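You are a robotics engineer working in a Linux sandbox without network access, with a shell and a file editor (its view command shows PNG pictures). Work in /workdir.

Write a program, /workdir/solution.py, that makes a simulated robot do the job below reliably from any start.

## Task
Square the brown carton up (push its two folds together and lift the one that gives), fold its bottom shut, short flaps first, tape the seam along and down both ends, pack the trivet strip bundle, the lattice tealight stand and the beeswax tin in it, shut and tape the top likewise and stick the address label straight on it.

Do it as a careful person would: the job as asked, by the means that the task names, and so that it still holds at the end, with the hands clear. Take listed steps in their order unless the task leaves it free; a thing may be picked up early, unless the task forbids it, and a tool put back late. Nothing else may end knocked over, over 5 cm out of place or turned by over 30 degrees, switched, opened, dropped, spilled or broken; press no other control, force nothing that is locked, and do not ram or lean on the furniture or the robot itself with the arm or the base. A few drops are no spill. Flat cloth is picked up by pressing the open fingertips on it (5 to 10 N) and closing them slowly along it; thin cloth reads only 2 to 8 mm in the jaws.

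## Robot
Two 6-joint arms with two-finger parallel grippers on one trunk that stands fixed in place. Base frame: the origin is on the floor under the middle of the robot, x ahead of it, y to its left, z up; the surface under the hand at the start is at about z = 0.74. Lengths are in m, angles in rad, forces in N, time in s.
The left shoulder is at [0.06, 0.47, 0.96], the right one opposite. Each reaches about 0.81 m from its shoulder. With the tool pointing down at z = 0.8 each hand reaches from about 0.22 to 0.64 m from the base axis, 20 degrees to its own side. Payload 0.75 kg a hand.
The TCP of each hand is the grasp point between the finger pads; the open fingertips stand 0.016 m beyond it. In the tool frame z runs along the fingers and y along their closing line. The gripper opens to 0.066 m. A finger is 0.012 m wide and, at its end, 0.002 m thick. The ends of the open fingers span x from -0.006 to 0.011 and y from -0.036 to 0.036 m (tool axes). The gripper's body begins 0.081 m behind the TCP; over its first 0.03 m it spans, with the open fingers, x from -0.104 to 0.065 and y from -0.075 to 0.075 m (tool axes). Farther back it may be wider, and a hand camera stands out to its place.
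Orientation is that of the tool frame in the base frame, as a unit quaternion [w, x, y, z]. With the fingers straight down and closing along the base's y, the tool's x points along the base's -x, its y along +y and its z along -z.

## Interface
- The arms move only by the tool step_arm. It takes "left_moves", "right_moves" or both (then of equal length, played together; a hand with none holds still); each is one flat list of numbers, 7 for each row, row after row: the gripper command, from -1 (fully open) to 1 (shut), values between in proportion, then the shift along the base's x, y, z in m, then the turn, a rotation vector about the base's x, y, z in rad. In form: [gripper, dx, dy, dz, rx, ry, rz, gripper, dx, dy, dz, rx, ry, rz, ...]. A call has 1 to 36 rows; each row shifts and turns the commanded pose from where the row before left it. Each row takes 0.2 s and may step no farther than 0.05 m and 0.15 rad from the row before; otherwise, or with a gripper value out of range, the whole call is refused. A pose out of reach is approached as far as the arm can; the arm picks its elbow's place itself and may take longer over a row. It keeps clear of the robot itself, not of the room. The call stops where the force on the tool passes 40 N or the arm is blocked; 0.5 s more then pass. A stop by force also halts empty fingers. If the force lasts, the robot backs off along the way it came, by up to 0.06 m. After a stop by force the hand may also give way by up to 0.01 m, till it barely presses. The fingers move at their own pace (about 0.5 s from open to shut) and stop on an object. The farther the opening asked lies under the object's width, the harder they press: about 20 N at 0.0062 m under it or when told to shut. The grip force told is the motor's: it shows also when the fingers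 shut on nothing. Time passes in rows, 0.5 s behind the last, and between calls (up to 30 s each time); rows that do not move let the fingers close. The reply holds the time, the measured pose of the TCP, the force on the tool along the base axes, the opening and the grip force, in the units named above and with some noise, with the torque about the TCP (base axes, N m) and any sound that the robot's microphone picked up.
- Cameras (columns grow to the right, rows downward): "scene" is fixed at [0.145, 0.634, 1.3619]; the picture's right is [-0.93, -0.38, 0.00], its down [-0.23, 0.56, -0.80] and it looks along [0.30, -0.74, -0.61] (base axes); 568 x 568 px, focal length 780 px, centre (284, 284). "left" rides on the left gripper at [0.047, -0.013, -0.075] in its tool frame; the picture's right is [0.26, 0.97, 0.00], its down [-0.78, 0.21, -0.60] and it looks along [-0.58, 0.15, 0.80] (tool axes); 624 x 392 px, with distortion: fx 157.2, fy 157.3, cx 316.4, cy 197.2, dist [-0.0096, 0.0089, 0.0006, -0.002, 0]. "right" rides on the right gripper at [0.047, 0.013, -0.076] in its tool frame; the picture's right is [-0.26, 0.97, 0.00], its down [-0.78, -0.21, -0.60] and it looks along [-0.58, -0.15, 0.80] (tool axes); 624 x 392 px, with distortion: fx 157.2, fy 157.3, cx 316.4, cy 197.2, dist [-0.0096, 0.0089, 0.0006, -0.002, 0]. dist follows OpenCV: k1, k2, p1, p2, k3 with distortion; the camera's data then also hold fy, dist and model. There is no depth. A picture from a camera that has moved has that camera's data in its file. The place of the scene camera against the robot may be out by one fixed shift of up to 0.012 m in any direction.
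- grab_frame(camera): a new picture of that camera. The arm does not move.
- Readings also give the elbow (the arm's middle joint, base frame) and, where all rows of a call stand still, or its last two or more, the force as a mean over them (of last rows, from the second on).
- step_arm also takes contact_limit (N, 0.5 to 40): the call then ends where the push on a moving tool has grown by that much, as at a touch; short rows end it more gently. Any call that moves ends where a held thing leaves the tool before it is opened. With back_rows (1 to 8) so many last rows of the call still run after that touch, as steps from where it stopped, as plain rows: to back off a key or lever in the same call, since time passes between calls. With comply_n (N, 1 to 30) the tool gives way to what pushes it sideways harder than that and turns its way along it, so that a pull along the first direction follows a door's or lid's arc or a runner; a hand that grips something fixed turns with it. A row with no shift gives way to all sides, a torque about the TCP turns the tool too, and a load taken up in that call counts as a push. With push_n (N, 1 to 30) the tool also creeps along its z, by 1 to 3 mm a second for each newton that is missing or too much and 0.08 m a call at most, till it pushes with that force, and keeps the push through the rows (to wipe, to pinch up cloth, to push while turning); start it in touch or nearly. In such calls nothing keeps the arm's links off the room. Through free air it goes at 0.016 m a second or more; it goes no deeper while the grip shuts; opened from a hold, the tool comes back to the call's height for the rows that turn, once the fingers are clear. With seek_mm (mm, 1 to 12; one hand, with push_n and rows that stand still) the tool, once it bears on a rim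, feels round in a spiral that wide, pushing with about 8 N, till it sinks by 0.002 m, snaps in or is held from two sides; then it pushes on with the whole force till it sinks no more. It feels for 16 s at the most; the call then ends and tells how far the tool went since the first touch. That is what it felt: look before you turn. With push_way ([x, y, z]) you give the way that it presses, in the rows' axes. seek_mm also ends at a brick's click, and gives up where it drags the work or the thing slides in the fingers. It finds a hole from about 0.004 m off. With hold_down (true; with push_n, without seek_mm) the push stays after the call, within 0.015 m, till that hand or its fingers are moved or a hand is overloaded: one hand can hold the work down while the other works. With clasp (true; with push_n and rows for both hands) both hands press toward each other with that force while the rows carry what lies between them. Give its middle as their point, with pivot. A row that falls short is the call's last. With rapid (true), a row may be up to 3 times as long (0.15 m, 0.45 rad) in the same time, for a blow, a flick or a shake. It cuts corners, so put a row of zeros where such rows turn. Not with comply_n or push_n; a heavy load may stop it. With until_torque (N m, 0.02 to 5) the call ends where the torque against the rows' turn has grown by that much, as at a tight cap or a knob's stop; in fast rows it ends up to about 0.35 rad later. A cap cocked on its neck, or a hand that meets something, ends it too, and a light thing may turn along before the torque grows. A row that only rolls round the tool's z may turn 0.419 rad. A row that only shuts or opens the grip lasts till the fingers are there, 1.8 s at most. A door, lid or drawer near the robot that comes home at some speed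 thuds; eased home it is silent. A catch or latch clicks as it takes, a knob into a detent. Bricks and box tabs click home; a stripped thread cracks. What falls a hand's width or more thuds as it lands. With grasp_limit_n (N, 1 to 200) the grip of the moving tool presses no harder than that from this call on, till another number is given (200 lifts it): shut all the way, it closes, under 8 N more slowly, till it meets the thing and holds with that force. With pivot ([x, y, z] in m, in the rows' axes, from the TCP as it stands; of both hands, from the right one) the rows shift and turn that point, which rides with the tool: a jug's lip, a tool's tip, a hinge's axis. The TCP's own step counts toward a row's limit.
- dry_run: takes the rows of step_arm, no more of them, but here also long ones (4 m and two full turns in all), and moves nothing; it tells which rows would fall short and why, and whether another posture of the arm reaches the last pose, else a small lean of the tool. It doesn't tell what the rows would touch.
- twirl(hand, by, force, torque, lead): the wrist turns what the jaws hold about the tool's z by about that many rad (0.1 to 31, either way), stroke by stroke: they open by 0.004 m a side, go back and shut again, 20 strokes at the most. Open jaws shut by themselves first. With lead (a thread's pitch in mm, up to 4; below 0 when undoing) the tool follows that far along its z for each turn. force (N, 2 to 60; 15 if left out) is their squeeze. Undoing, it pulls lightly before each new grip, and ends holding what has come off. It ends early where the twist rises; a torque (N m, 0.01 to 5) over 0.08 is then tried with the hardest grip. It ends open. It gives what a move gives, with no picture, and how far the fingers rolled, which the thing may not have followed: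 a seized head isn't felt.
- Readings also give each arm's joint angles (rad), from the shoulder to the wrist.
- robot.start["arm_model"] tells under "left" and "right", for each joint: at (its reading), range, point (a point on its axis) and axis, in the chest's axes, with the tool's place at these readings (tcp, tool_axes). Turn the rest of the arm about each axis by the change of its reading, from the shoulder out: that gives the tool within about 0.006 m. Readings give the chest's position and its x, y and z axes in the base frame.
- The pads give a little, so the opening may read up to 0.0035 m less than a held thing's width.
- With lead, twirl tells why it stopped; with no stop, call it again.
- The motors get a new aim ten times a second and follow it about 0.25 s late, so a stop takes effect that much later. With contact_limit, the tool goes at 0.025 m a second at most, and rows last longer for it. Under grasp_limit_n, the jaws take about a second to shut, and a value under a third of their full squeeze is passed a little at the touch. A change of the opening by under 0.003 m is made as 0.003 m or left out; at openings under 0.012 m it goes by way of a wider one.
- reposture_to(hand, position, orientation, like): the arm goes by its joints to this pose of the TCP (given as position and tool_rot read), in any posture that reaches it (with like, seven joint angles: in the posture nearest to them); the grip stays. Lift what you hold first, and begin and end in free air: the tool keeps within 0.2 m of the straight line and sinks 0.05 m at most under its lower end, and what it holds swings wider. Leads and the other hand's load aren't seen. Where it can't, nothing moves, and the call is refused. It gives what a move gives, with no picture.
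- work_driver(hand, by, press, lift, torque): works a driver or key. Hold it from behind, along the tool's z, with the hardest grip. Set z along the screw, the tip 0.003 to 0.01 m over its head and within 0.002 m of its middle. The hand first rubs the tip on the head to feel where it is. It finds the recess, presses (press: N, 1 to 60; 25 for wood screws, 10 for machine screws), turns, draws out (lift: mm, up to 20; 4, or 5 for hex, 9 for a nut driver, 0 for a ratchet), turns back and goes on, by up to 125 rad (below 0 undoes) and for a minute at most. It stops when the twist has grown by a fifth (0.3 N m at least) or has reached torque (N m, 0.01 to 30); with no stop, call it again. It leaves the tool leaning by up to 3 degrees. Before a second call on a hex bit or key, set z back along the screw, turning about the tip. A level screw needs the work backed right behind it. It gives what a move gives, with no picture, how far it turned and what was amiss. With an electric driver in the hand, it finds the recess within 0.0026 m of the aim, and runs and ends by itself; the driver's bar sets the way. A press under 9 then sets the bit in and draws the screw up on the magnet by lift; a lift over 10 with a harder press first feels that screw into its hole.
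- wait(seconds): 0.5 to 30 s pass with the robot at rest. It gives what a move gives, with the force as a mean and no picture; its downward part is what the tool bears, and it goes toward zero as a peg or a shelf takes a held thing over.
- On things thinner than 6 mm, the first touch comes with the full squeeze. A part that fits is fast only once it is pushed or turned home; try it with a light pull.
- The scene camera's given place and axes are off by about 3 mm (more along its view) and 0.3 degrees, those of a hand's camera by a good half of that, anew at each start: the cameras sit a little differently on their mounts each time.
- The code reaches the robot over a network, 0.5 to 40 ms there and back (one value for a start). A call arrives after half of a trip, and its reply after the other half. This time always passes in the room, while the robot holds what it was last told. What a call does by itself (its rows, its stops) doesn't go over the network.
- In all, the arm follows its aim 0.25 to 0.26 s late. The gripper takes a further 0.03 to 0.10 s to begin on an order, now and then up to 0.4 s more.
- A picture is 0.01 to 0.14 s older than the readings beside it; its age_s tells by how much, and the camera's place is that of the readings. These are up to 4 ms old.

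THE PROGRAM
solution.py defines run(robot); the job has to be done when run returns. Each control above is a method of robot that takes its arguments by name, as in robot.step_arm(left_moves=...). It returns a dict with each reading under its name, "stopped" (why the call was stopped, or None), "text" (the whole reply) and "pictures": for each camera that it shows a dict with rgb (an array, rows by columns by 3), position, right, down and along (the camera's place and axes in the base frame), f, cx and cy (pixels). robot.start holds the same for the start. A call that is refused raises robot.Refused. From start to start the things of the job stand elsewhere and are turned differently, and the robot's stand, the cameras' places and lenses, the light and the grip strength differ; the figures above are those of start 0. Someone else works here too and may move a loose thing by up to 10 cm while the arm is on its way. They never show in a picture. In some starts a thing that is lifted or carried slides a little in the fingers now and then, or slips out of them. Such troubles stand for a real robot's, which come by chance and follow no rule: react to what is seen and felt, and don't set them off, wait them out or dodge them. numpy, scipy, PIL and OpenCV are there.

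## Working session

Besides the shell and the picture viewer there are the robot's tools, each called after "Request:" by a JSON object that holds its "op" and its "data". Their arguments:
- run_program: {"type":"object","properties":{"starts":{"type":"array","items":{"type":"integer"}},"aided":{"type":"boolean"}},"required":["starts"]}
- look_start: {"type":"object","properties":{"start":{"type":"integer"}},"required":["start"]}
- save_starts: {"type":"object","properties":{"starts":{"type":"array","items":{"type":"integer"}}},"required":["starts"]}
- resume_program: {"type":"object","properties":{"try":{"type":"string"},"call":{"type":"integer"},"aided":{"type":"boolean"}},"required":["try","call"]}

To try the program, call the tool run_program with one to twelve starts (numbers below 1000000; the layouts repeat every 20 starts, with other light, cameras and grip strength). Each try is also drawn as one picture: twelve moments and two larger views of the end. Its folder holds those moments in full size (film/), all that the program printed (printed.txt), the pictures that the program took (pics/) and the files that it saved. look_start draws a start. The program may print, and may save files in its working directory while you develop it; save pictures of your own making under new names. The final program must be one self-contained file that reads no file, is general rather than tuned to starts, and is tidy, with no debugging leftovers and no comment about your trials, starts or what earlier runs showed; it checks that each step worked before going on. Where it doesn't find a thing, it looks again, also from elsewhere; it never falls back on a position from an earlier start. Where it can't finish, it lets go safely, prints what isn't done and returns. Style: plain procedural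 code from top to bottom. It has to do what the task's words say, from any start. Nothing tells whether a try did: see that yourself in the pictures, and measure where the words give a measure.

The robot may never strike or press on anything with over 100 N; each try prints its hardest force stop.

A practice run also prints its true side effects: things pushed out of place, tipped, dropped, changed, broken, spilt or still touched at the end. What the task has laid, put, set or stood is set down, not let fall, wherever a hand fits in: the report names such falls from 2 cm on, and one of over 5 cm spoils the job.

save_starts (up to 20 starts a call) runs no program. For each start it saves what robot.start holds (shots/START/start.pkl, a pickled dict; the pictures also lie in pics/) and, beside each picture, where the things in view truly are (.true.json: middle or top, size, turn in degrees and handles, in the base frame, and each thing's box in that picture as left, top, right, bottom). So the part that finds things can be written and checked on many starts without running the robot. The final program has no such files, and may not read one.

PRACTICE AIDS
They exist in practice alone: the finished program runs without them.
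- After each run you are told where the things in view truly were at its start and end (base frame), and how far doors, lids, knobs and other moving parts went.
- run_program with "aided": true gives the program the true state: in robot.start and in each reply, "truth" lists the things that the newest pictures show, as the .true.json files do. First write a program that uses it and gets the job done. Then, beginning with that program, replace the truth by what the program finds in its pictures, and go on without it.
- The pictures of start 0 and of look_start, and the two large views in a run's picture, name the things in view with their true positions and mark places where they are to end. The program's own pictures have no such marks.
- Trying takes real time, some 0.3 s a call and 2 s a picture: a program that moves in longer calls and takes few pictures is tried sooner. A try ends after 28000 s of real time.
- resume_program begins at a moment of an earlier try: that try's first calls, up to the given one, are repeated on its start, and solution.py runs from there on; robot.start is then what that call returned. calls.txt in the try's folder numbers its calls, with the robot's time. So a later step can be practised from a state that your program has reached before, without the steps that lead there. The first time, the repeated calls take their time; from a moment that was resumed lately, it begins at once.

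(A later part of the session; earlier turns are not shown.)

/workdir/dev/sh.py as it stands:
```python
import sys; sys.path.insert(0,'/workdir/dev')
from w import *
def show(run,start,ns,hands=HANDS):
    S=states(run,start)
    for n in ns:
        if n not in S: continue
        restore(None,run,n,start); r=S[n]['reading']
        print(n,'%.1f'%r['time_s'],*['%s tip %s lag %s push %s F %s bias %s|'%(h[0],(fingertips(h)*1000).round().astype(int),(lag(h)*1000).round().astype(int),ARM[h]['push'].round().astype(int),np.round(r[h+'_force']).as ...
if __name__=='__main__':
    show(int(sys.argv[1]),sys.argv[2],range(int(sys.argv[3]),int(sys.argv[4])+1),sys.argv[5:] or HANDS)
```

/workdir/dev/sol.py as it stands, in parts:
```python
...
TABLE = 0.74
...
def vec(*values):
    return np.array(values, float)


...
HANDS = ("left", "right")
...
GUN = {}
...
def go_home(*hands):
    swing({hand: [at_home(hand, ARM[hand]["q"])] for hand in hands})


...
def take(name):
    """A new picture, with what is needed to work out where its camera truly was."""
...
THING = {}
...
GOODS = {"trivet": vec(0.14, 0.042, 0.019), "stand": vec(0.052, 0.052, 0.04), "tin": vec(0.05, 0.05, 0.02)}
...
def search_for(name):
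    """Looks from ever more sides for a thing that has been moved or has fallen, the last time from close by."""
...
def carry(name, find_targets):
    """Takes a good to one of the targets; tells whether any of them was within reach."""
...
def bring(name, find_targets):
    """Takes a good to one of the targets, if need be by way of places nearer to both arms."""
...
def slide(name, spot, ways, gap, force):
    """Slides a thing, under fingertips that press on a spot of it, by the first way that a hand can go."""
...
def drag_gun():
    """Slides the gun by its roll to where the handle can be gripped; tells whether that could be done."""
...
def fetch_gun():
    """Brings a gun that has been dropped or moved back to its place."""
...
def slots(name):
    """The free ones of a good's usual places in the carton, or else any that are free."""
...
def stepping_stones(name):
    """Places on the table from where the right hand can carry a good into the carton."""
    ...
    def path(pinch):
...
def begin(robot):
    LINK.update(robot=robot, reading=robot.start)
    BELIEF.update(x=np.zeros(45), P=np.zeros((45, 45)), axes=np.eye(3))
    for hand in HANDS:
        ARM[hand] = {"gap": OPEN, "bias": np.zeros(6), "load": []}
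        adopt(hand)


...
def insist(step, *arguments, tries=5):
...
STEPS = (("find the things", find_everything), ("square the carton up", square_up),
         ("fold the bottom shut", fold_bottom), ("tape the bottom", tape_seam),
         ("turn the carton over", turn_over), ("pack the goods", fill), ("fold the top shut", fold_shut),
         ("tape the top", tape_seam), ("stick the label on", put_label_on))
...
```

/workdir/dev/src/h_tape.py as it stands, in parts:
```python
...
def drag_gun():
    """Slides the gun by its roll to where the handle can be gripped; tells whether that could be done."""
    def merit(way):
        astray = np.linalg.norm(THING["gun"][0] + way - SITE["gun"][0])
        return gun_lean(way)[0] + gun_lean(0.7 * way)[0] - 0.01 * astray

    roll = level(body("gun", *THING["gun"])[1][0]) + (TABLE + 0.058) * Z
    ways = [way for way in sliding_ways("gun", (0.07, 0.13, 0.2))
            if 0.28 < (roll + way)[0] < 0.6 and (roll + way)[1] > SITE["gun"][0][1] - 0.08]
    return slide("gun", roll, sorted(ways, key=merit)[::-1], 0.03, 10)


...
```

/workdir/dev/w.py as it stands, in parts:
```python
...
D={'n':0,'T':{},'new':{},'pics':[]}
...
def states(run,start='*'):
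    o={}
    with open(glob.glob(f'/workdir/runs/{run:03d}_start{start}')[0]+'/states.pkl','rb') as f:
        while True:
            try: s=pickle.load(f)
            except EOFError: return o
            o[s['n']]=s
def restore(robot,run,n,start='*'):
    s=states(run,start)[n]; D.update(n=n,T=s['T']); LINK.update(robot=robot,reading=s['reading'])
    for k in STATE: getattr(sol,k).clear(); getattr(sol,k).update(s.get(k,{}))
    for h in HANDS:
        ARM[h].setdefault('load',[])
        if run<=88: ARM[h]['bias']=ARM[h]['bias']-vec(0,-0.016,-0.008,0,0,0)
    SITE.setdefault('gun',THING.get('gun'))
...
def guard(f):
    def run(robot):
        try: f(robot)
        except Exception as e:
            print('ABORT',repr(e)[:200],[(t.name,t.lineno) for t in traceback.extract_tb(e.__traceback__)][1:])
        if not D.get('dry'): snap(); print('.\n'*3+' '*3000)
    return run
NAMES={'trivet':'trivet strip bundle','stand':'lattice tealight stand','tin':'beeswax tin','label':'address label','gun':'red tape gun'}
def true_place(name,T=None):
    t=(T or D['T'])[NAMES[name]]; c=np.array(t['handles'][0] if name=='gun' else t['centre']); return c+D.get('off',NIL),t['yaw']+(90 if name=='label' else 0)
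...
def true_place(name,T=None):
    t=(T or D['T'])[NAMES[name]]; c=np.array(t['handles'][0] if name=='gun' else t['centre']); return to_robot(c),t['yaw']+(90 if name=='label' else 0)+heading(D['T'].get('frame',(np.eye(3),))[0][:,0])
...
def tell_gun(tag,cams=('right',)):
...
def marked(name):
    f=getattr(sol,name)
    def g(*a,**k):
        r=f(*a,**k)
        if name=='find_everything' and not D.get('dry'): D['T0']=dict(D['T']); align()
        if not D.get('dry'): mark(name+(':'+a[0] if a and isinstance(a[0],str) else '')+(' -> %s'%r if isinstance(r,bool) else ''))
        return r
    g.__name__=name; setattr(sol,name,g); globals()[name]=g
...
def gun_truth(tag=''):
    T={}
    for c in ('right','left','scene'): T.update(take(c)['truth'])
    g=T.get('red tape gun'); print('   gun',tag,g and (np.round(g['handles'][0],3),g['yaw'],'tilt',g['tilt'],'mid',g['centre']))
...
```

```bash
cd /workdir; cat runs/118_start48/printed.txt | cut -c1-220 | head -50
```

```text
{'trivet': (array([0.4  , 0.044, 0.   ]), np.float64(-90.0)), 'stand': (array([0.48 , 0.004, 0.   ]), np.float64(0.0)), 'tin': (array([0.3  , 0.053, 0.   ]), 0), 'label': (array([0.525, 0.114, 0.   ]), np.int64(5)), 'lea
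    trivet believed [0.4   0.044 0.   ] -90.0 truly (array([0.404, 0.046, 0.749]), 90, 0)
MARK slide:trivet -> True call 410 t 848.5
   way [0.017 0.047 0.   ] True
MARK search_for:trivet call 419 t 870.5
   found trivet [0.416 0.09  0.   ] -89.0 trivet truly (array([0.418, 0.09 , 0.749]), 90, 0)
    trivet believed [0.416 0.09  0.   ] -89.0 truly (array([0.418, 0.09 , 0.749]), 90, 0)
    stand believed [0.483 0.009 0.   ] 0.0 truly (array([0.484, 0.01 , 0.76 ]), 90, 0)
MARK slide:stand -> True call 433 t 890.7
   way [0.049 0.009 0.   ] True
MARK search_for:stand call 444 t 916.0
   found stand [0.529 0.014 0.   ] 0.0 stand truly (array([0.527, 0.014, 0.76 ]), 90, 0)
    stand believed [0.529 0.014 0.   ] 0.0 truly (array([0.527, 0.014, 0.76 ]), 90, 0)
    tin believed [0.299 0.051 0.   ] 0.0 truly (array([0.3  , 0.053, 0.75 ]), -141, 0)
MARK slide:tin -> True call 459 t 941.9
   way [0.049 0.009 0.   ] True
MARK search_for:tin call 469 t 966.7
   found tin [0.346 0.065 0.   ] 0.0 tin truly (array([0.348, 0.065, 0.75 ]), -141, 0)
    tin believed [0.346 0.065 0.   ] 0.0 truly (array([0.348, 0.065, 0.75 ]), -141, 0)
MARK carry:trivet -> False call 473 t 968.6
   put left trivet from [0.416 0.091 0.763] to [0.28  0.027 0.763] ok
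MARK carry:trivet -> True call 487 t 997.6
   put right trivet from [0.279 0.028 0.763] to [ 0.348 -0.19   0.778] ok
MARK carry:trivet -> True call 504 t 1031.7
   put right tin from [0.348 0.067 0.763] to [ 0.289 -0.136  0.781] ok
MARK carry:tin -> True call 523 t 1070.4
MARK carry:stand -> False call 523 t 1070.4
MARK carry:stand -> False call 523 t 1070.4
   put right stand from [0.523 0.017 0.781] to [0.322 0.024 0.781] ok
MARK carry:stand -> True call 540 t 1109.5
   put left stand from [0.321 0.03  0.779] to [0.28  0.027 0.779] ok
MARK carry:stand -> True call 554 t 1132.5
   put right stand from [0.281 0.023 0.779] to [ 0.293 -0.203  0.797] ok
MARK carry:stand -> True call 572 t 1167.0
.
.
.
                                                                                                                                                                                                                            
```

```bash
cd /workdir; cat > solution.py <<'E'
import sys; sys.path.insert(0,'/workdir/dev')
from w import *
marked('slide'); marked('slide_clear')
def tell(name):
    T={}
    for c in ('left','right','scene'): T.update(take(c)['truth'])
    t=T.get(NAMES[name]); print('   ',name,'believed',THING[name][0].round(3),THING[name][1],'truly',t and (true_place(name)[0].round(3),round(true_place(name)[1]),t['tilt']))
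def main(robot):
    restore(robot,98,397,'48'); go_home(*HANDS)
    for name in ('tin','stand'):
        if not sol.carry(name,lambda:slots(name)):
            sol.bring(name,lambda:stepping_stones(name)); sol.carry(name,lambda:slots(name))
    print(sol.carry('trivet',lambda:iter([(vec(x,y,0),104) for x in (0.39,0.37,0.35) for y in (0.045,0.035)])))
    way=vec(0.453,0.049,0)-THING['trivet'][0]
    sol.slide('trivet',THING['trivet'][0]+(TABLE+0.021)*Z,[way],0,7); sol.search_for('trivet'); tell('trivet')
    insist(pack)
    for g in GOODS: tell(g)
    print('drag',sol.drag_gun()); gun_truth(); sol.fetch_gun(); gun_truth()
run=guard(main)
E
```

```text
(no output)
```

Request:
{"op": "resume_program", "data": {"try": "098_start48", "call": 397, "aided": true}}

```text
start 48: the program ran to its end; ended at 1099 s after 139 calls; force stops 1, the hardest at 40 N; side effects: order gun is still touched; picture: runs/119_start48/film.png
truly, at the start (base frame, m): brown carton middle [0.298, -0.205, 0.742], turned -87.0 degrees; trivet strip bundle middle [0.428, 0.003, 0.749], turned 106.0 degrees; brown carton inside top [0.253, -0.208, 0.813], turned -87.0 degrees; lattice tealight stand middle [0.494, -0.18, 0.76], turned 123.0 degrees; beeswax tin middle [0.302, 0.051, 0.75], turned -141.0 degrees; address label middle [0.527, 0.112, 0.815], turned -86.0 degrees; brown carton back top flap middle [0.392, -0.34, 0.751], turned to 0.0 degrees (shut 90.0, open 0.0); brown carton back wall middle [0.306, -0.345, 0.751], turned to 178.0 degrees (shut 90.0, open 0.0); brown carton front top flap middle [0.384, -0.2, 0.742], turned to 0.0 degrees (shut 90.0, open 0.0); brown carton left top flap middle [0.378, -0.165, 0.748], turned to 0.0 degrees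 (shut 90.0, open 0.0); leaflet middle [0.699, -0.241, 0.873], turned -92.0 degrees; brown carton left wall middle [0.296, -0.17, 0.748], turned to 2.0 degrees (shut 90.0, open 0.0); brown carton back bottom flap middle [0.22, -0.35, 0.751], turned to 0.0 degrees (shut 90.0, open 0.0); brown carton front bottom flap middle [0.212, -0.21, 0.742], turned to 0.0 degrees (shut 90.0, open 0.0); brown carton left bottom flap middle [0.214, -0.175, 0.748], turned to 0.0 degrees (shut 90.0, open 0.0); red tape gun middle [0.495, -0.643, 0.769], turned 3.0 degrees
truly, at the end (base frame, m): brown carton middle [0.4, -0.176, 0.792], turned -92.0 degrees; trivet strip bundle middle [0.356, -0.158, 0.757], turned 89.0 degrees; brown carton inside top [0.329, -0.174, 0.748], turned -92.0 degrees; lattice tealight stand middle [0.292, -0.219, 0.767], turned 89.0 degrees; beeswax tin middle [0.298, -0.126, 0.757], turned 38.0 degrees; address label middle [0.527, 0.112, 0.815], turned -86.0 degrees; red tape gun middle [0.487, -0.702, 0.769], turned 14.0 degrees; brown carton right wall middle [0.325, -0.281, 0.792], turned to 89.4 degrees (shut 90.0, open 0.0); brown carton right top flap middle [0.325, -0.281, 0.875], turned to 0.0 degrees (shut 90.0, open 0.0)
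truly, parts that move: brown carton back top flap turns from 90 (shut) to 0 (open) degrees: 0 at the start, -53.4 to 0 on the way, -53.3 at the end; brown carton back wall turns from 90 (shut) to 0 (open) degrees: 178 at the start, 90.6 to 178 on the way, 90.6 at the end; brown carton front top flap turns from 90 (shut) to 0 (open) degrees: 0 at the start, -60 to 0 on the way, -59.9 at the end; brown carton left top flap turns from 90 (shut) to 0 (open) degrees: 0 at the start, 0 to 0 on the way, -0 at the end; brown carton left wall turns from 90 (shut) to 0 (open) degrees: 2 at the start, 2 to 89.4 on the way, 89.4 at the end; brown carton back bottom flap turns from 90 (shut) to 0 (open) degrees: 0 at the start, 0 to 90.2 on the way, 90.2 at the end; brown carton front bottom flap turns from 90 (shut) to 0 (open) degrees: 0 at the start, 0 to 90.2 on the way, 90.2 at the end; brown carton left bottom flap turns from 90 (shut) to 0 (open) degrees: 0 at the start, 0 to 89.8 on the way, 89.8 at the end
```

```bash
cd /workdir; cat runs/119_start48/printed.txt | cut -c1-220 | head -60
```

```text
   put right tin from [0.301 0.052 0.763] to [ 0.287 -0.131  0.781] ok
MARK carry:tin -> True call 415 t 867.8
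MARK carry:stand -> False call 415 t 867.8
   put left stand from [0.481 0.009 0.78 ] to [0.28  0.022 0.78 ] ok
MARK carry:stand -> True call 434 t 901.3
   put right stand from [0.282 0.021 0.779] to [ 0.29  -0.203  0.797] ok
MARK carry:stand -> True call 453 t 938.2
   put left trivet from [0.402 0.047 0.763] to [0.389 0.047 0.763] ok
MARK carry:trivet -> True call 468 t 967.1
True
MARK slide:trivet -> True call 476 t 985.7
MARK search_for:trivet call 485 t 1010.6
   found trivet [0.439 0.04  0.   ] -77.0 trivet truly (array([0.445, 0.039, 0.749]), 103, 0)
    trivet believed [0.439 0.04  0.   ] -77.0 truly (array([0.445, 0.039, 0.749]), 103, 0)
MARK carry:trivet -> False call 489 t 1013.3
   put left trivet from [0.448 0.014 0.763] to [0.28  0.05  0.763] ok
MARK carry:trivet -> True call 503 t 1047.0
   put right trivet from [0.28  0.026 0.763] to [ 0.348 -0.159  0.778] ok
MARK carry:trivet -> True call 522 t 1086.3
    trivet believed [ 0.349 -0.154  0.012] -90.98974401870049 truly (array([ 0.356, -0.156,  0.757]), 89, 0)
    stand believed [ 0.287 -0.214  0.012] 0.0 truly (array([ 0.292, -0.217,  0.767]), 89, 0)
    tin believed [ 0.289 -0.13   0.012] 178.9794768294429 truly (array([ 0.297, -0.124,  0.757]), 38, 0)
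   STOP 536 step_arm stopped in row 1 (right hand): the force on the tool passed its limit at 40 N (the readings are from after the stop); the commanded pose is now the measured one []
ABORT RuntimeError('a move was cut short (stopped in row 1 (right hand): the force on the tool passed its limit at 40 N (the readings are from after the stop); the commanded pose is now the measured one)') [('main', 18),
.
.
.
                                                                                                                                                                                                                            
```

```bash
cd /workdir; python3 dev/sh.py 119 48 528 537 right; grep -o "ABORT.*" runs/119_start48/printed.txt | cut -c200-500; python3 - <<'E'
import sys; sys.path.insert(0,'/workdir/dev')
from w import *
S=states(119,'48')
for n in (533,534,535,536):
    print(n,S[n]['ARM']['right']['q'].round(2),S[n]['reading']['right_joint angles'],S[n]['reading']['right_moment'])
E
python3 dev/sh.py 118 48 402 409 left right | cut -c1-200; git -C /workdir log --oneline 2>/dev/null | head -3; grep -n -A28 "^def drag_gun" runs/117_start66/solution.py
```

```text
528 1086.3 r tip [ 402 -528 1034] lag [0 0 1] push [0 0 0] F [ 6 -1  3] bias [ 2  2 -6]|
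529 1086.3 r tip [ 402 -528 1034] lag [0 0 1] push [0 0 0] F [ 6 -1  3] bias [ 2  2 -6]|
530 1086.3 r tip [ 402 -528 1034] lag [0 0 1] push [0 0 0] F [ 6 -1  3] bias [ 2  2 -6]|
531 1086.3 r tip [ 402 -528 1034] lag [0 0 1] push [0 0 0] F [ 6 -1  3] bias [ 2  2 -6]|
532 1091.4 r tip [ 524 -628  965] lag [-1 -1  1] push [0 0 0] F [-10   4  -2] bias [ 2  2 -6]|
533 1093.0 r tip [ 526 -627  829] lag [ 1 -1  1] push [0 0 0] F [2 0 3] bias [ 3  4 -7]|
534 1094.5 r tip [ 522 -626  796] lag [-3  0 -2] push [ 0  0 -4] F [-2  0 11] bias [ 3  3 -4]|
535 1098.4 r tip [ 510 -678  796] lag [ 9 14  0] push [  0   0 -10] F [-3  7 16] bias [ 3  3 -4]|
536 1099.0 r tip [ 507 -679  792] lag [0 0 0] push [0 0 0] F [ 1 -1  2] bias [ 3  3 -4]|
one)') [('main', 18), ('g', 112), ('drag_gun', 1992), ('g', 112), ('slide', 1418), ('shift', 338), ('go', 333), ('play', 323), ('follow', 297), ('send', 266)]
533 [-0.32  0.61  1.41  0.    1.13  2.82] [-0.353, 0.607, 0.0, 1.4, 0.047, 1.134, 2.936] [-0.03, 0.05, -0.05]
534 [-0.32  0.65  1.43  0.    1.05  2.82] [-0.353, 0.656, 0.0, 1.431, 0.044, 1.066, 2.934] [-0.09, 0.12, -0.07]
535 [-0.47  0.67  1.42  0.    1.06  2.68] [-0.461, 0.674, 0.0, 1.401, 0.051, 1.068, 2.791] [-0.13, -0.15, -0.04]
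536 [-0.44  0.68  1.41  0.    1.06  2.67] [-0.464, 0.681, 0.0, 1.403, 0.045, 1.068, 2.784] [0.01, -0.06, 0.03]
402 830.9 l tip [ 407  162 1072] lag [ 0  2 -2] push [0 0 0] F [ 4 -5  1] bias [  2   1 -10]| r tip [ 395 -390 1046] lag [-1 -2  0] push [0 0 0] F [5 0 2] bias [-1  1 -3]|
403 835.4 l tip [399  45 965] lag [2 1 1] push [0 0 0] F [-10  13  -4] bias [  2   1 -10]| r tip [ 395 -389 1046] lag [-1 -1  0] push [0 0 0] F [4 0 1] bias [ 1  1 -6]|
404 835.4 l tip [399  45 965] lag [2 1 1] push [0 0 0] F [-10  13  -4] bias [ 0  0 -7]| r tip [ 395 -389 1046] lag [-1 -1  0] push [0 0 0] F [4 0 1] bias [ 1  1 -6]|
405 837.5 l tip [401  44 792] lag [ 0 -1  1] push [0 0 0] F [ 1 -2  2] bias [ 0  0 -7]| r tip [ 394 -389 1046] lag [-2 -1  0] push [0 0 0] F [3 0 0] bias [ 1  1 -6]|
406 839.2 l tip [399  47 760] lag [-2  2 -1] push [ 0  0 -4] F [-8  9 12] bias [ 0  2 -9]| r tip [ 394 -389 1046] lag [-2 -1  0] push [0 0 0] F [ 3 -1  0] bias [ 1  1 -6]|
407 843.1 l tip [410  82 760] lag [ -9 -10   0] push [ 0  0 -7] F [ 4 -9  4] bias [ 0  2 -9]| r tip [ 394 -389 1046] lag [-2 -1  0] push [0 0 0] F [3 1 1] bias [ 1  1 -6]|
408 844.5 l tip [420  90 785] lag [ 1 -2  0] push [0 0 0] F [-1  0 -5] bias [ 0  2 -9]| r tip [ 394 -389 1046] lag [-2 -1  0] push [0 0 0] F [2 0 0] bias [ 1  1 -6]|
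409 846.2 l tip [418  91 965] lag [-1 -1  1] push [0 0 0] F [ 0 -1 -4] bias [ 0  2 -9]| r tip [ 394 -389 1046] lag [-2 -1  0] push [0 0 0] F [ 2 -1  0] bias [ 1  1 -6]|
1901:def drag_gun():
1902-    """Slides the gun, under fingertips that press on its roll, to where the handle can be gripped, if it can."""
1903-    def clear(way):
1904-        x, y, _ = start + way
1905-        return 0.28 < x < 0.6 and y > SITE["gun"][0][1] - 0.08 and all(
1906-            clearance(shape + t * way, boxes) > min(clearance(shape, boxes), 0.007) - 0.002 for t in shares(6))
1907-
1908-    parts, boxes = body("gun", *THING["gun"]), obstacles("gun")
1909-    start, shape = level(parts[1][0]) + (TABLE + 0.058) * Z, outline(parts)
1910-    ways = list(filter(clear, (far * compass(angle) for far in (0.07, 0.13, 0.2) for angle in range(-90, 270, 20))))
1911-    if not ways:
1912-        return False
1913-    way = max(ways, key=lambda way: gun_lean(way)[0] + gun_lean(0.7 * way)[0]
1914-              - 0.01 * np.linalg.norm(THING["gun"][0] + way - SITE["gun"][0]))
1915-    plans = [(hand, [(*touching(start + t * way, -Z, compass(side), lean), 0.03) for t in np.linspace(0, 1, 16)])
1916-             for hand in HANDS[::-1] for lean in (0, 20, -20) for side in range(0, 360, 30)]
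1917-    hand, aims = max(plans, key=lambda plan: min(
1918-        0.01, 0.1 * best_posture(*plan)[0], *(hand_room(*aim[:2], boxes) for aim in plan[1][::5])))
1919-    stand_back(OTHER[hand])
1920-    reach({hand: [(*overhead(hand, *aims[0][:2]), OPEN)] + aims})
1921-    go({hand: (aims[0][0] + 0.015 * Z, *aims[0][1:])})
1922-    go({hand: (*aims[0], -4 * Z)}, step=0.006, free=False)
1923-    play({hand: [(point + lag(hand) * Z, *rest, -10 * Z) for point, *rest in aims[:1] + aims]}, free=False)
1924-    shift({hand: 0.01 * Z}, step=0.006, free=False)
1925-    go({hand: (*overhead(hand, *aims[-1][:2]), OPEN)})
1926-    go_home(hand)
1927-    THING["gun"] = THING["gun"][0] + way, THING["gun"][1]
1928-    return True
1929-
```

```bash
cd /workdir; ls runs/119_start48/film runs/119_start48/pics | tail -32 | tr '\n' ' '; tail -3 runs/119_start48/calls.txt
```

```text
535_left.json 535_left.png 537_left.json 537_left.png 538_right.json 538_right.png 539_scene.json 539_scene.png 544_left.json 544_left.png 558_right.json 558_right.png 567_right.json 567_right.png 575_left.json 575_left.png 576_right.json 576_right.png 577_scene.json 577_scene.png 578_left.json 578_left.png 579_right.json 579_right.png 580_scene.json 580_scene.png 581_left.json 581_left.png 582_right.json 582_right.png 583_scene.json 583_scene.png 534 1094.5 s step_arm
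535 1098.4 s step_arm
536 1099.0 s step_arm
```

View /workdir/runs/119_start48/film.png

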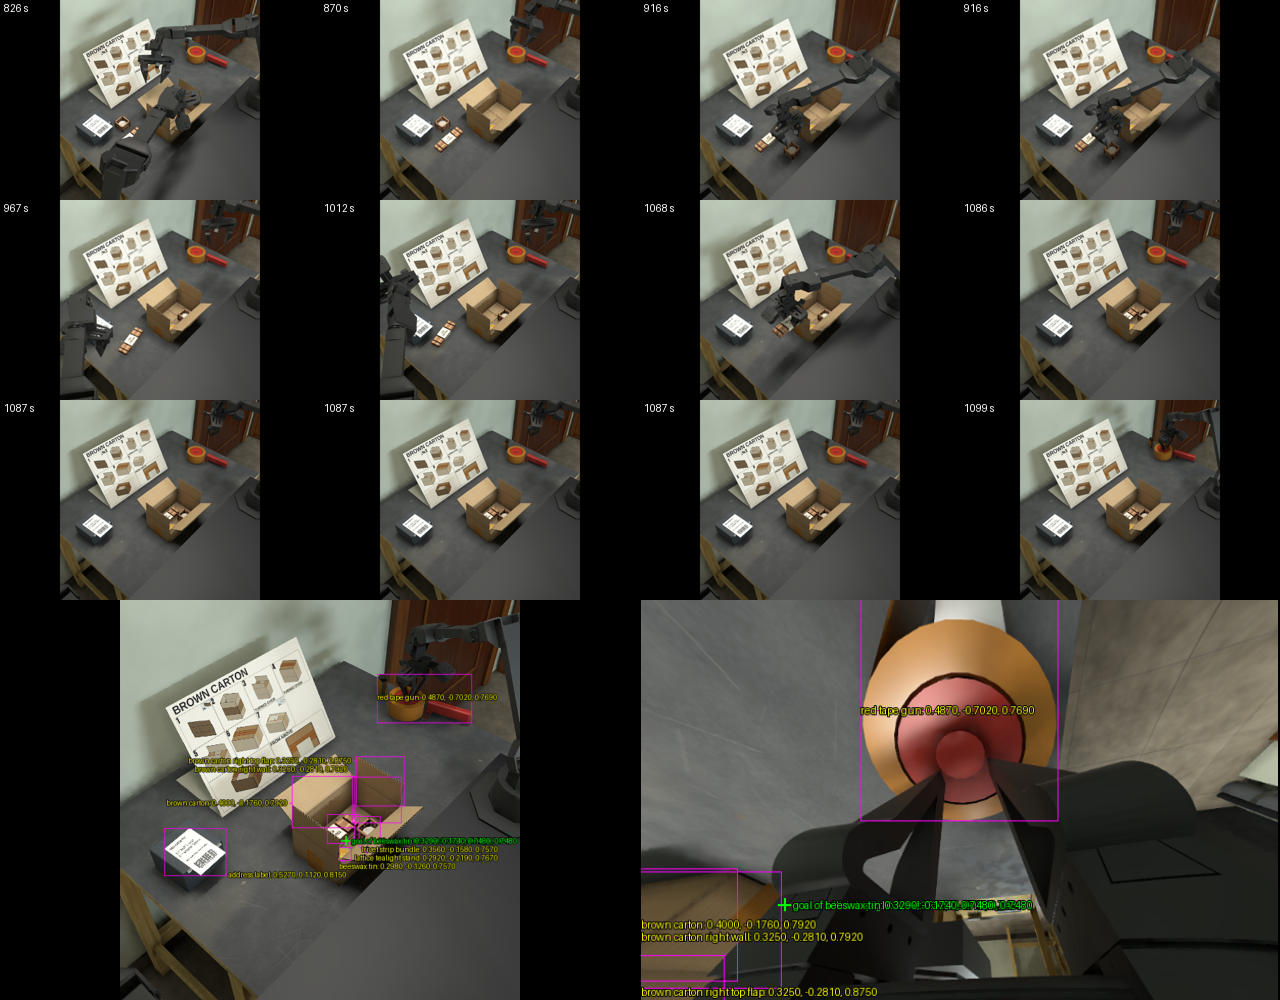

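```bash
cd /workdir; sed -i 's/sorted(ways, key=merit)\[::-1\], 0.03, 10)/sorted(ways, key=merit)[::-1], 0.044, 10)/' dev/src/h_tape.py; dev/final; cat > solution.py <<'E'
import sys; sys.path.insert(0,'/workdir/dev')
from w import *
D['loud']=0
_h=sol.hang_gun
def h():
    a=GUN['state'][4]; _h(); print('   hang',round(a,2),'->',round(GUN['state'][4],2)); tell_gun('   truth')
sol.hang_gun=h
def main(robot):
    begin(robot)
    for _,step in sol.STEPS[:4]: step()
    go_home(*HANDS); print('drag',sol.drag_gun()); gun_truth(); sol.fetch_gun(); gun_truth()
run=guard(main)
E
```

```text
(no output)
```

Request:
{"op": "run_program", "data": {"starts": [66,69], "aided": true}}

```text
start 66: the program ran to its end; ended at 794 s after 402 calls; force stops 0; side effects: none; picture: runs/120_start66/film.png
truly, at the start (base frame, m): brown carton middle [0.382, -0.192, 0.742], turned -68.0 degrees; trivet strip bundle middle [0.341, 0.129, 0.749], turned 110.0 degrees; brown carton inside top [0.34, -0.209, 0.813], turned -68.0 degrees; lattice tealight stand middle [0.515, -0.025, 0.76], turned 95.0 degrees; beeswax tin middle [0.338, 0.01, 0.75], turned 103.0 degrees; address label middle [0.494, 0.191, 0.815], turned -90.0 degrees; brown carton left bottom flap middle [0.292, -0.19, 0.748], turned to 0.0 degrees (shut 90.0, open 0.0); brown carton left wall middle [0.369, -0.16, 0.748], turned to 2.0 degrees (shut 90.0, open 0.0); brown carton front bottom flap middle [0.302, -0.224, 0.742], turned to 0.0 degrees (shut 90.0, open 0.0); label feeder middle [0.52, 0.191, 0.777], turned -90.0 degrees; brown carton back bottom flap middle [0.353, -0.354, 0.751], turned to 0.0 degrees (shut 90.0, open 0.0); brown carton back wall middle [0.433, -0.322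, 0.751], turned to 178.0 degrees (shut 90.0, open 0.0); brown carton left top flap middle [0.446, -0.129, 0.748], turned to 0.0 degrees (shut 90.0, open 0.0); brown carton front top flap middle [0.462, -0.161, 0.742], turned to 0.0 degrees (shut 90.0, open 0.0); brown carton back top flap middle [0.514, -0.291, 0.751], turned to 0.0 degrees (shut 90.0, open 0.0); red tape gun middle [0.476, -0.491, 0.769], turned 13.0 degrees
truly, at the end (base frame, m): brown carton middle [0.24, -0.181, 0.861], turned -85.0 degrees; trivet strip bundle middle [0.341, 0.129, 0.749], turned 110.0 degrees; brown carton inside top [0.311, -0.175, 0.906], turned -85.0 degrees; lattice tealight stand middle [0.517, -0.001, 0.76], turned 135.0 degrees; beeswax tin middle [0.41, 0.039, 0.75], turned 164.0 degrees; address label middle [0.494, 0.191, 0.815], turned -90.0 degrees; red tape gun middle [0.479, -0.492, 0.769], turned 15.0 degrees; brown carton right wall middle [0.32, -0.282, 0.861], turned to 89.4 degrees (shut 90.0, open 0.0); brown carton right top flap middle [0.32, -0.282, 0.779], turned to -0.0 degrees (shut 90.0, open 0.0); brown carton right bottom flap middle [0.317, -0.246, 0.908], turned to 90.0 degrees (shut 90.0, open 0.0); brown carton back bottom flap middle [0.347, -0.173, 0.912], turned to 90.3 degrees (shut 90.0, open 0.0); brown carton back wall middle [0.383, -0.17, 0.861], turned to 90.6 degrees (shut 90.0, open 0.0); brown carton front bottom flap middle [0.275, -0.178, 0.912], turned to 90.3 degrees (shut 90.0, open 0.0); brown carton back top flap middle [0.382, -0.17, 0.775], turned to 0.7 degrees (shut 90.0, open 0.0); brown carton front top flap middle [0.24, -0.181, 0.775], turned to -0.1 degrees (shut 90.0, open 0.0); label feeder middle [0.52, 0.191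, 0.777], turned -90.0 degrees
truly, parts that move: brown carton left bottom flap turns from 90 (shut) to 0 (open) degrees: 0 at the start, 0 to 139.8 on the way, 90 at the end; brown carton left wall turns from 90 (shut) to 0 (open) degrees: 2 at the start, 2 to 135 on the way, 89.4 at the end; brown carton front bottom flap turns from 90 (shut) to 0 (open) degrees: 0 at the start, -0.6 to 90.4 on the way, 90.3 at the end; brown carton back bottom flap turns from 90 (shut) to 0 (open) degrees: 0 at the start, 0 to 90.4 on the way, 90.3 at the end; brown carton back wall turns from 90 (shut) to 0 (open) degrees: 178 at the start, 45 to 178 on the way, 90.6 at the end; brown carton left top flap turns from 90 (shut) to 0 (open) degrees: 0 at the start, 0 to 0 on the way, 0 at the end; brown carton front top flap turns from 90 (shut) to 0 (open) degrees: 0 at the start, -0.1 to 1.7 on the way, -0.1 at the end; brown carton back top flap turns from 90 (shut) to 0 (open) degrees: 0 at the start, -0.6 to 1 on the way, 0.7 at the end

start 69: the program ran to its end; ended at 707 s after 351 calls; force stops 0; side effects: none; picture: runs/120_start69/film.png
truly, at the start (base frame, m): brown carton middle [0.385, -0.15, 0.742], turned -90.0 degrees; trivet strip bundle middle [0.339, 0.181, 0.749], turned 65.0 degrees; brown carton inside top [0.34, -0.15, 0.813], turned -90.0 degrees; lattice tealight stand middle [0.52, 0.0, 0.76], turned -12.0 degrees; beeswax tin middle [0.32, 0.062, 0.75], turned -178.0 degrees; address label middle [0.49, 0.15, 0.815], turned -90.0 degrees; brown carton back wall middle [0.385, -0.29, 0.751], turned to 178.0 degrees (shut 90.0, open 0.0); brown carton back bottom flap middle [0.299, -0.29, 0.751], turned to 0.0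 degrees (shut 90.0, open 0.0); brown carton left wall middle [0.385, -0.115, 0.748], turned to 2.0 degrees (shut 90.0, open 0.0); brown carton front bottom flap middle [0.299, -0.15, 0.742], turned to 0.0 degrees (shut 90.0, open 0.0); brown carton left bottom flap middle [0.303, -0.115, 0.748], turned to 0.0 degrees (shut 90.0, open 0.0); brown carton right wall middle [0.385, -0.325, 0.744], turned to 2.0 degrees (shut 90.0, open 0.0); brown carton back top flap middle [0.471, -0.29, 0.751], turned to 0.0 degrees (shut 90.0, open 0.0); brown carton right bottom flap middle [0.303, -0.325, 0.744], turned to -0.0 degrees (shut 90.0, open 0.0); brown carton front top flap middle [0.471, -0.15, 0.742], turned to 0.0 degrees (shut 90.0, open 0.0); brown carton left top flap middle [0.467, -0.115, 0.748], turned to 0.0 degrees (shut 90.0, open 0.0)
truly, at the end (base frame, m): brown carton middle [0.251, -0.182, 0.861], turned -86.0 degrees; trivet strip bundle middle [0.339, 0.181, 0.749], turned 65.0 degrees; brown carton inside top [0.322, -0.177, 0.906], turned -86.0 degrees; lattice tealight stand middle [0.526, 0.017, 0.76], turned -45.0 degrees; beeswax tin middle [0.32, 0.062, 0.75], turned -178.0 degrees; address label middle [0.49, 0.15, 0.815], turned -90.0 degrees; red tape gun middle [0.42, -0.558, 0.769], turned 10.0 degrees; brown carton right wall middle [0.33, -0.284, 0.861], turned to 89.2 degrees (shut 90.0, open 0.0); brown carton right top flap middle [0.33, -0.284, 0.779], turned to -0.0 degrees (shut 90.0, open 0.0); brown carton right bottom flap middle [0.328, -0.249, 0.908], turned to 90.0 degrees (shut 90.0, open 0.0); brown carton front bottom flap middle [0.286, -0.18, 0.912], turned to 90.3 degrees (shut 90.0, open 0.0); brown carton back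 bottom flap middle [0.359, -0.176, 0.912], turned to 90.3 degrees (shut 90.0, open 0.0); brown carton back wall middle [0.394, -0.174, 0.861], turned to 90.8 degrees (shut 90.0, open 0.0); brown carton front top flap middle [0.25, -0.182, 0.775], turned to -0.7 degrees (shut 90.0, open 0.0); brown carton back top flap middle [0.393, -0.174, 0.775], turned to 1.3 degrees (shut 90.0, open 0.0); label feeder middle [0.516, 0.15, 0.777], turned -90.0 degrees
truly, parts that move: brown carton back wall turns from 90 (shut) to 0 (open) degrees: 178 at the start, 45 to 178 on the way, 90.8 at the end; brown carton back bottom flap turns from 90 (shut) to 0 (open) degrees: 0 at the start, 0 to 90.4 on the way, 90.3 at the end; brown carton left wall turns from 90 (shut) to 0 (open) degrees: 2 at the start, 2 to 135 on the way, 89.2 at the end; brown carton front bottom flap turns from 90 (shut) to 0 (open) degrees: 0 at the start, -0.5 to 90.4 on the way, 90.3 at the end; brown carton left bottom flap turns from 90 (shut) to 0 (open) degrees: 0 at the start, 0 to 139.8 on the way, 90 at the end; brown carton right wall turns from 90 (shut) to 0 (open) degrees: 2 at the start, 2 to 135 on the way, 89.2 at the end; brown carton back top flap turns from 90 (shut) to 0 (open) degrees: 0 at the start, 0 to 2 on the way, 1.3 at the end; brown carton right bottom flap turns from 90 (shut) to 0 (open) degrees: -0 at the start, -0 to 139.7 on the way, 90 at the end
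```

```bash
cd /workdir; for s in 66 69; do grep -h "hang\|truth n\|tape \|Trying\|ABORT\|STOP\|drag\|   gun" runs/120_start$s/printed.txt | cut -c1-200; echo; done
```

```text
MARK drag call 92 t 189.3
   hang -0.21 -> -0.01
   truth n=240 h [-3.  2. 19.] swing 2.9 twist -0.9 roller 357 131 -81 carton [-2.  0.  0.] tilt 0.0 e [array([3., 1., 1.]), array([ 0.,  3., -3.])]
   tape [0.83 0.78 0.76 0.76 0.69 0.72 0.84 0.83 0.77]
   hang -0.06 -> -0.06
   truth n=319 h [-3.  3. 21.] swing -2.3 twist -0.6 roller 361 115 -86 carton [-2. -0.  0.] tilt 0.0 e [array([0., 1., 0.]), array([ 0., -0., -4.])]
   tape [0.84 0.83 0.81 0.76 0.69 0.77 0.68 0.67 0.61]
MARK drag_gun -> True call 363 t 718.1
drag True
   gun  (array([ 0.377, -0.592,  0.769]), 16.0, 'tilt', 0, 'mid', [0.462, -0.549, 0.769])
   gun  (array([ 0.393, -0.533,  0.769]), 15.0, 'tilt', 0, 'mid', [0.479, -0.492, 0.769])

MARK drag call 55 t 115.8
   hang -0.16 -> -0.15
   truth n=192 h [-5.  0. 16.] swing -7.4 twist -1.0 roller 425 152 -66 carton [-2.  0.  1.] tilt 0.0 e [array([-0.,  1., -0.]), array([-0., -0., -4.])]
   tape [0.78 0.75 0.72 0.72 0.66 0.71 0.66 0.62 0.6 ]
   hang -0.07 -> -0.05
   truth n=269 h [-8.  0. 18.] swing -1.5 twist -0.7 roller 427 114 -85 carton [-1. -0.  1.] tilt 0.0 e [array([-1.,  1.,  0.]), array([ 1., -1., -6.])]
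   tape [0.76 0.78 0.77 0.72 0.68 0.66 0.67 0.67 0.63]
MARK drag_gun -> True call 311 t 627.5
drag True
   gun  (array([ 0.314, -0.646,  0.769]), 11.0, 'tilt', 0, 'mid', [0.402, -0.611, 0.769])
   gun  (array([ 0.331, -0.592,  0.769]), 10.0, 'tilt', 0, 'mid', [0.42, -0.558, 0.769])
```

```bash
cd /workdir; dev/dsum 2>&1 | cut -c1-200; dev/final; cp dev/final.py solution.py; python3 -m pyflakes solution.py 2>/dev/null | head; wc -l solution.py
```

```text
0 room[l:sta] fill[l:tri r:tri r:tin l:sta r:sta]
1 fill[l:tri r:tri r:tin r:sta]
     fill room -3r lim 0.18 r 0.59 hh 21 body 3 @fill:2474/unsplay:2216    
2 fill[l:tri r:tri r:tin l:sta r:sta]
3 room[r:sta] fill[l:tri r:tri r:tin l:sta r:sta]
4 room[l:tri r:sta] fill[l:tri r:tri l:tin r:tin l:sta r:sta]
5 room[l:tri] fill[l:tri r:tri l:tin r:tin l:sta r:sta]
6 room[l:tin r:sta] fill[l:tri r:tri r:tin l:sta r:sta]
7 room[l:tri r:sta]
     stand room -3l lim 0.01 r 0.47 hh 201 body 69 @roll_over:1702 fill[l:tri r:tri r:tin l:sta r:sta]
8 room[l:tri r:sta] fill[r:tin l:tri r:tri l:sta r:sta]
9 room[l:sta] fill[l:tri r:tri r:tin l:sta r:sta]
10 room[l:sta l:tri] fill[l:tri r:tri l:tin r:tin l:sta r:sta]
11 room[l:tri r:tin l:sta] fill[l:tri r:tri r:tin l:sta r:sta]
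12 room[l:tin]
     over room 5l lim -0.03 r 0.44 hh 199 body 73 fill[l:tri r:tri r:tin l:sta r:sta]
     fill room 17r lim 0.18 r 0.59 hh 1 body -1     
13 room[l:tri] fill[l:tri r:tri l:tin r:tin l:sta r:sta]
14 room[l:tin r:sta] fill[l:tri r:tri r:tin l:sta r:sta]
15 room[l:sta l:tin] fill[l:tri r:tri l:tin r:tin l:sta r:sta]
16 room[l:tri r:sta l:tin] fill[l:tri r:tri r:tin l:sta r:sta]
17 room[l:tri l:sta r:tin] fill[l:tri r:tri r:tin l:sta r:sta]
18 room[l:tin l:sta] fill[l:tri r:tri l:tin r:tin l:sta r:sta]
19 room[r:sta] fill[l:tri r:tri r:tin l:sta r:sta]
2480 solution.py
```

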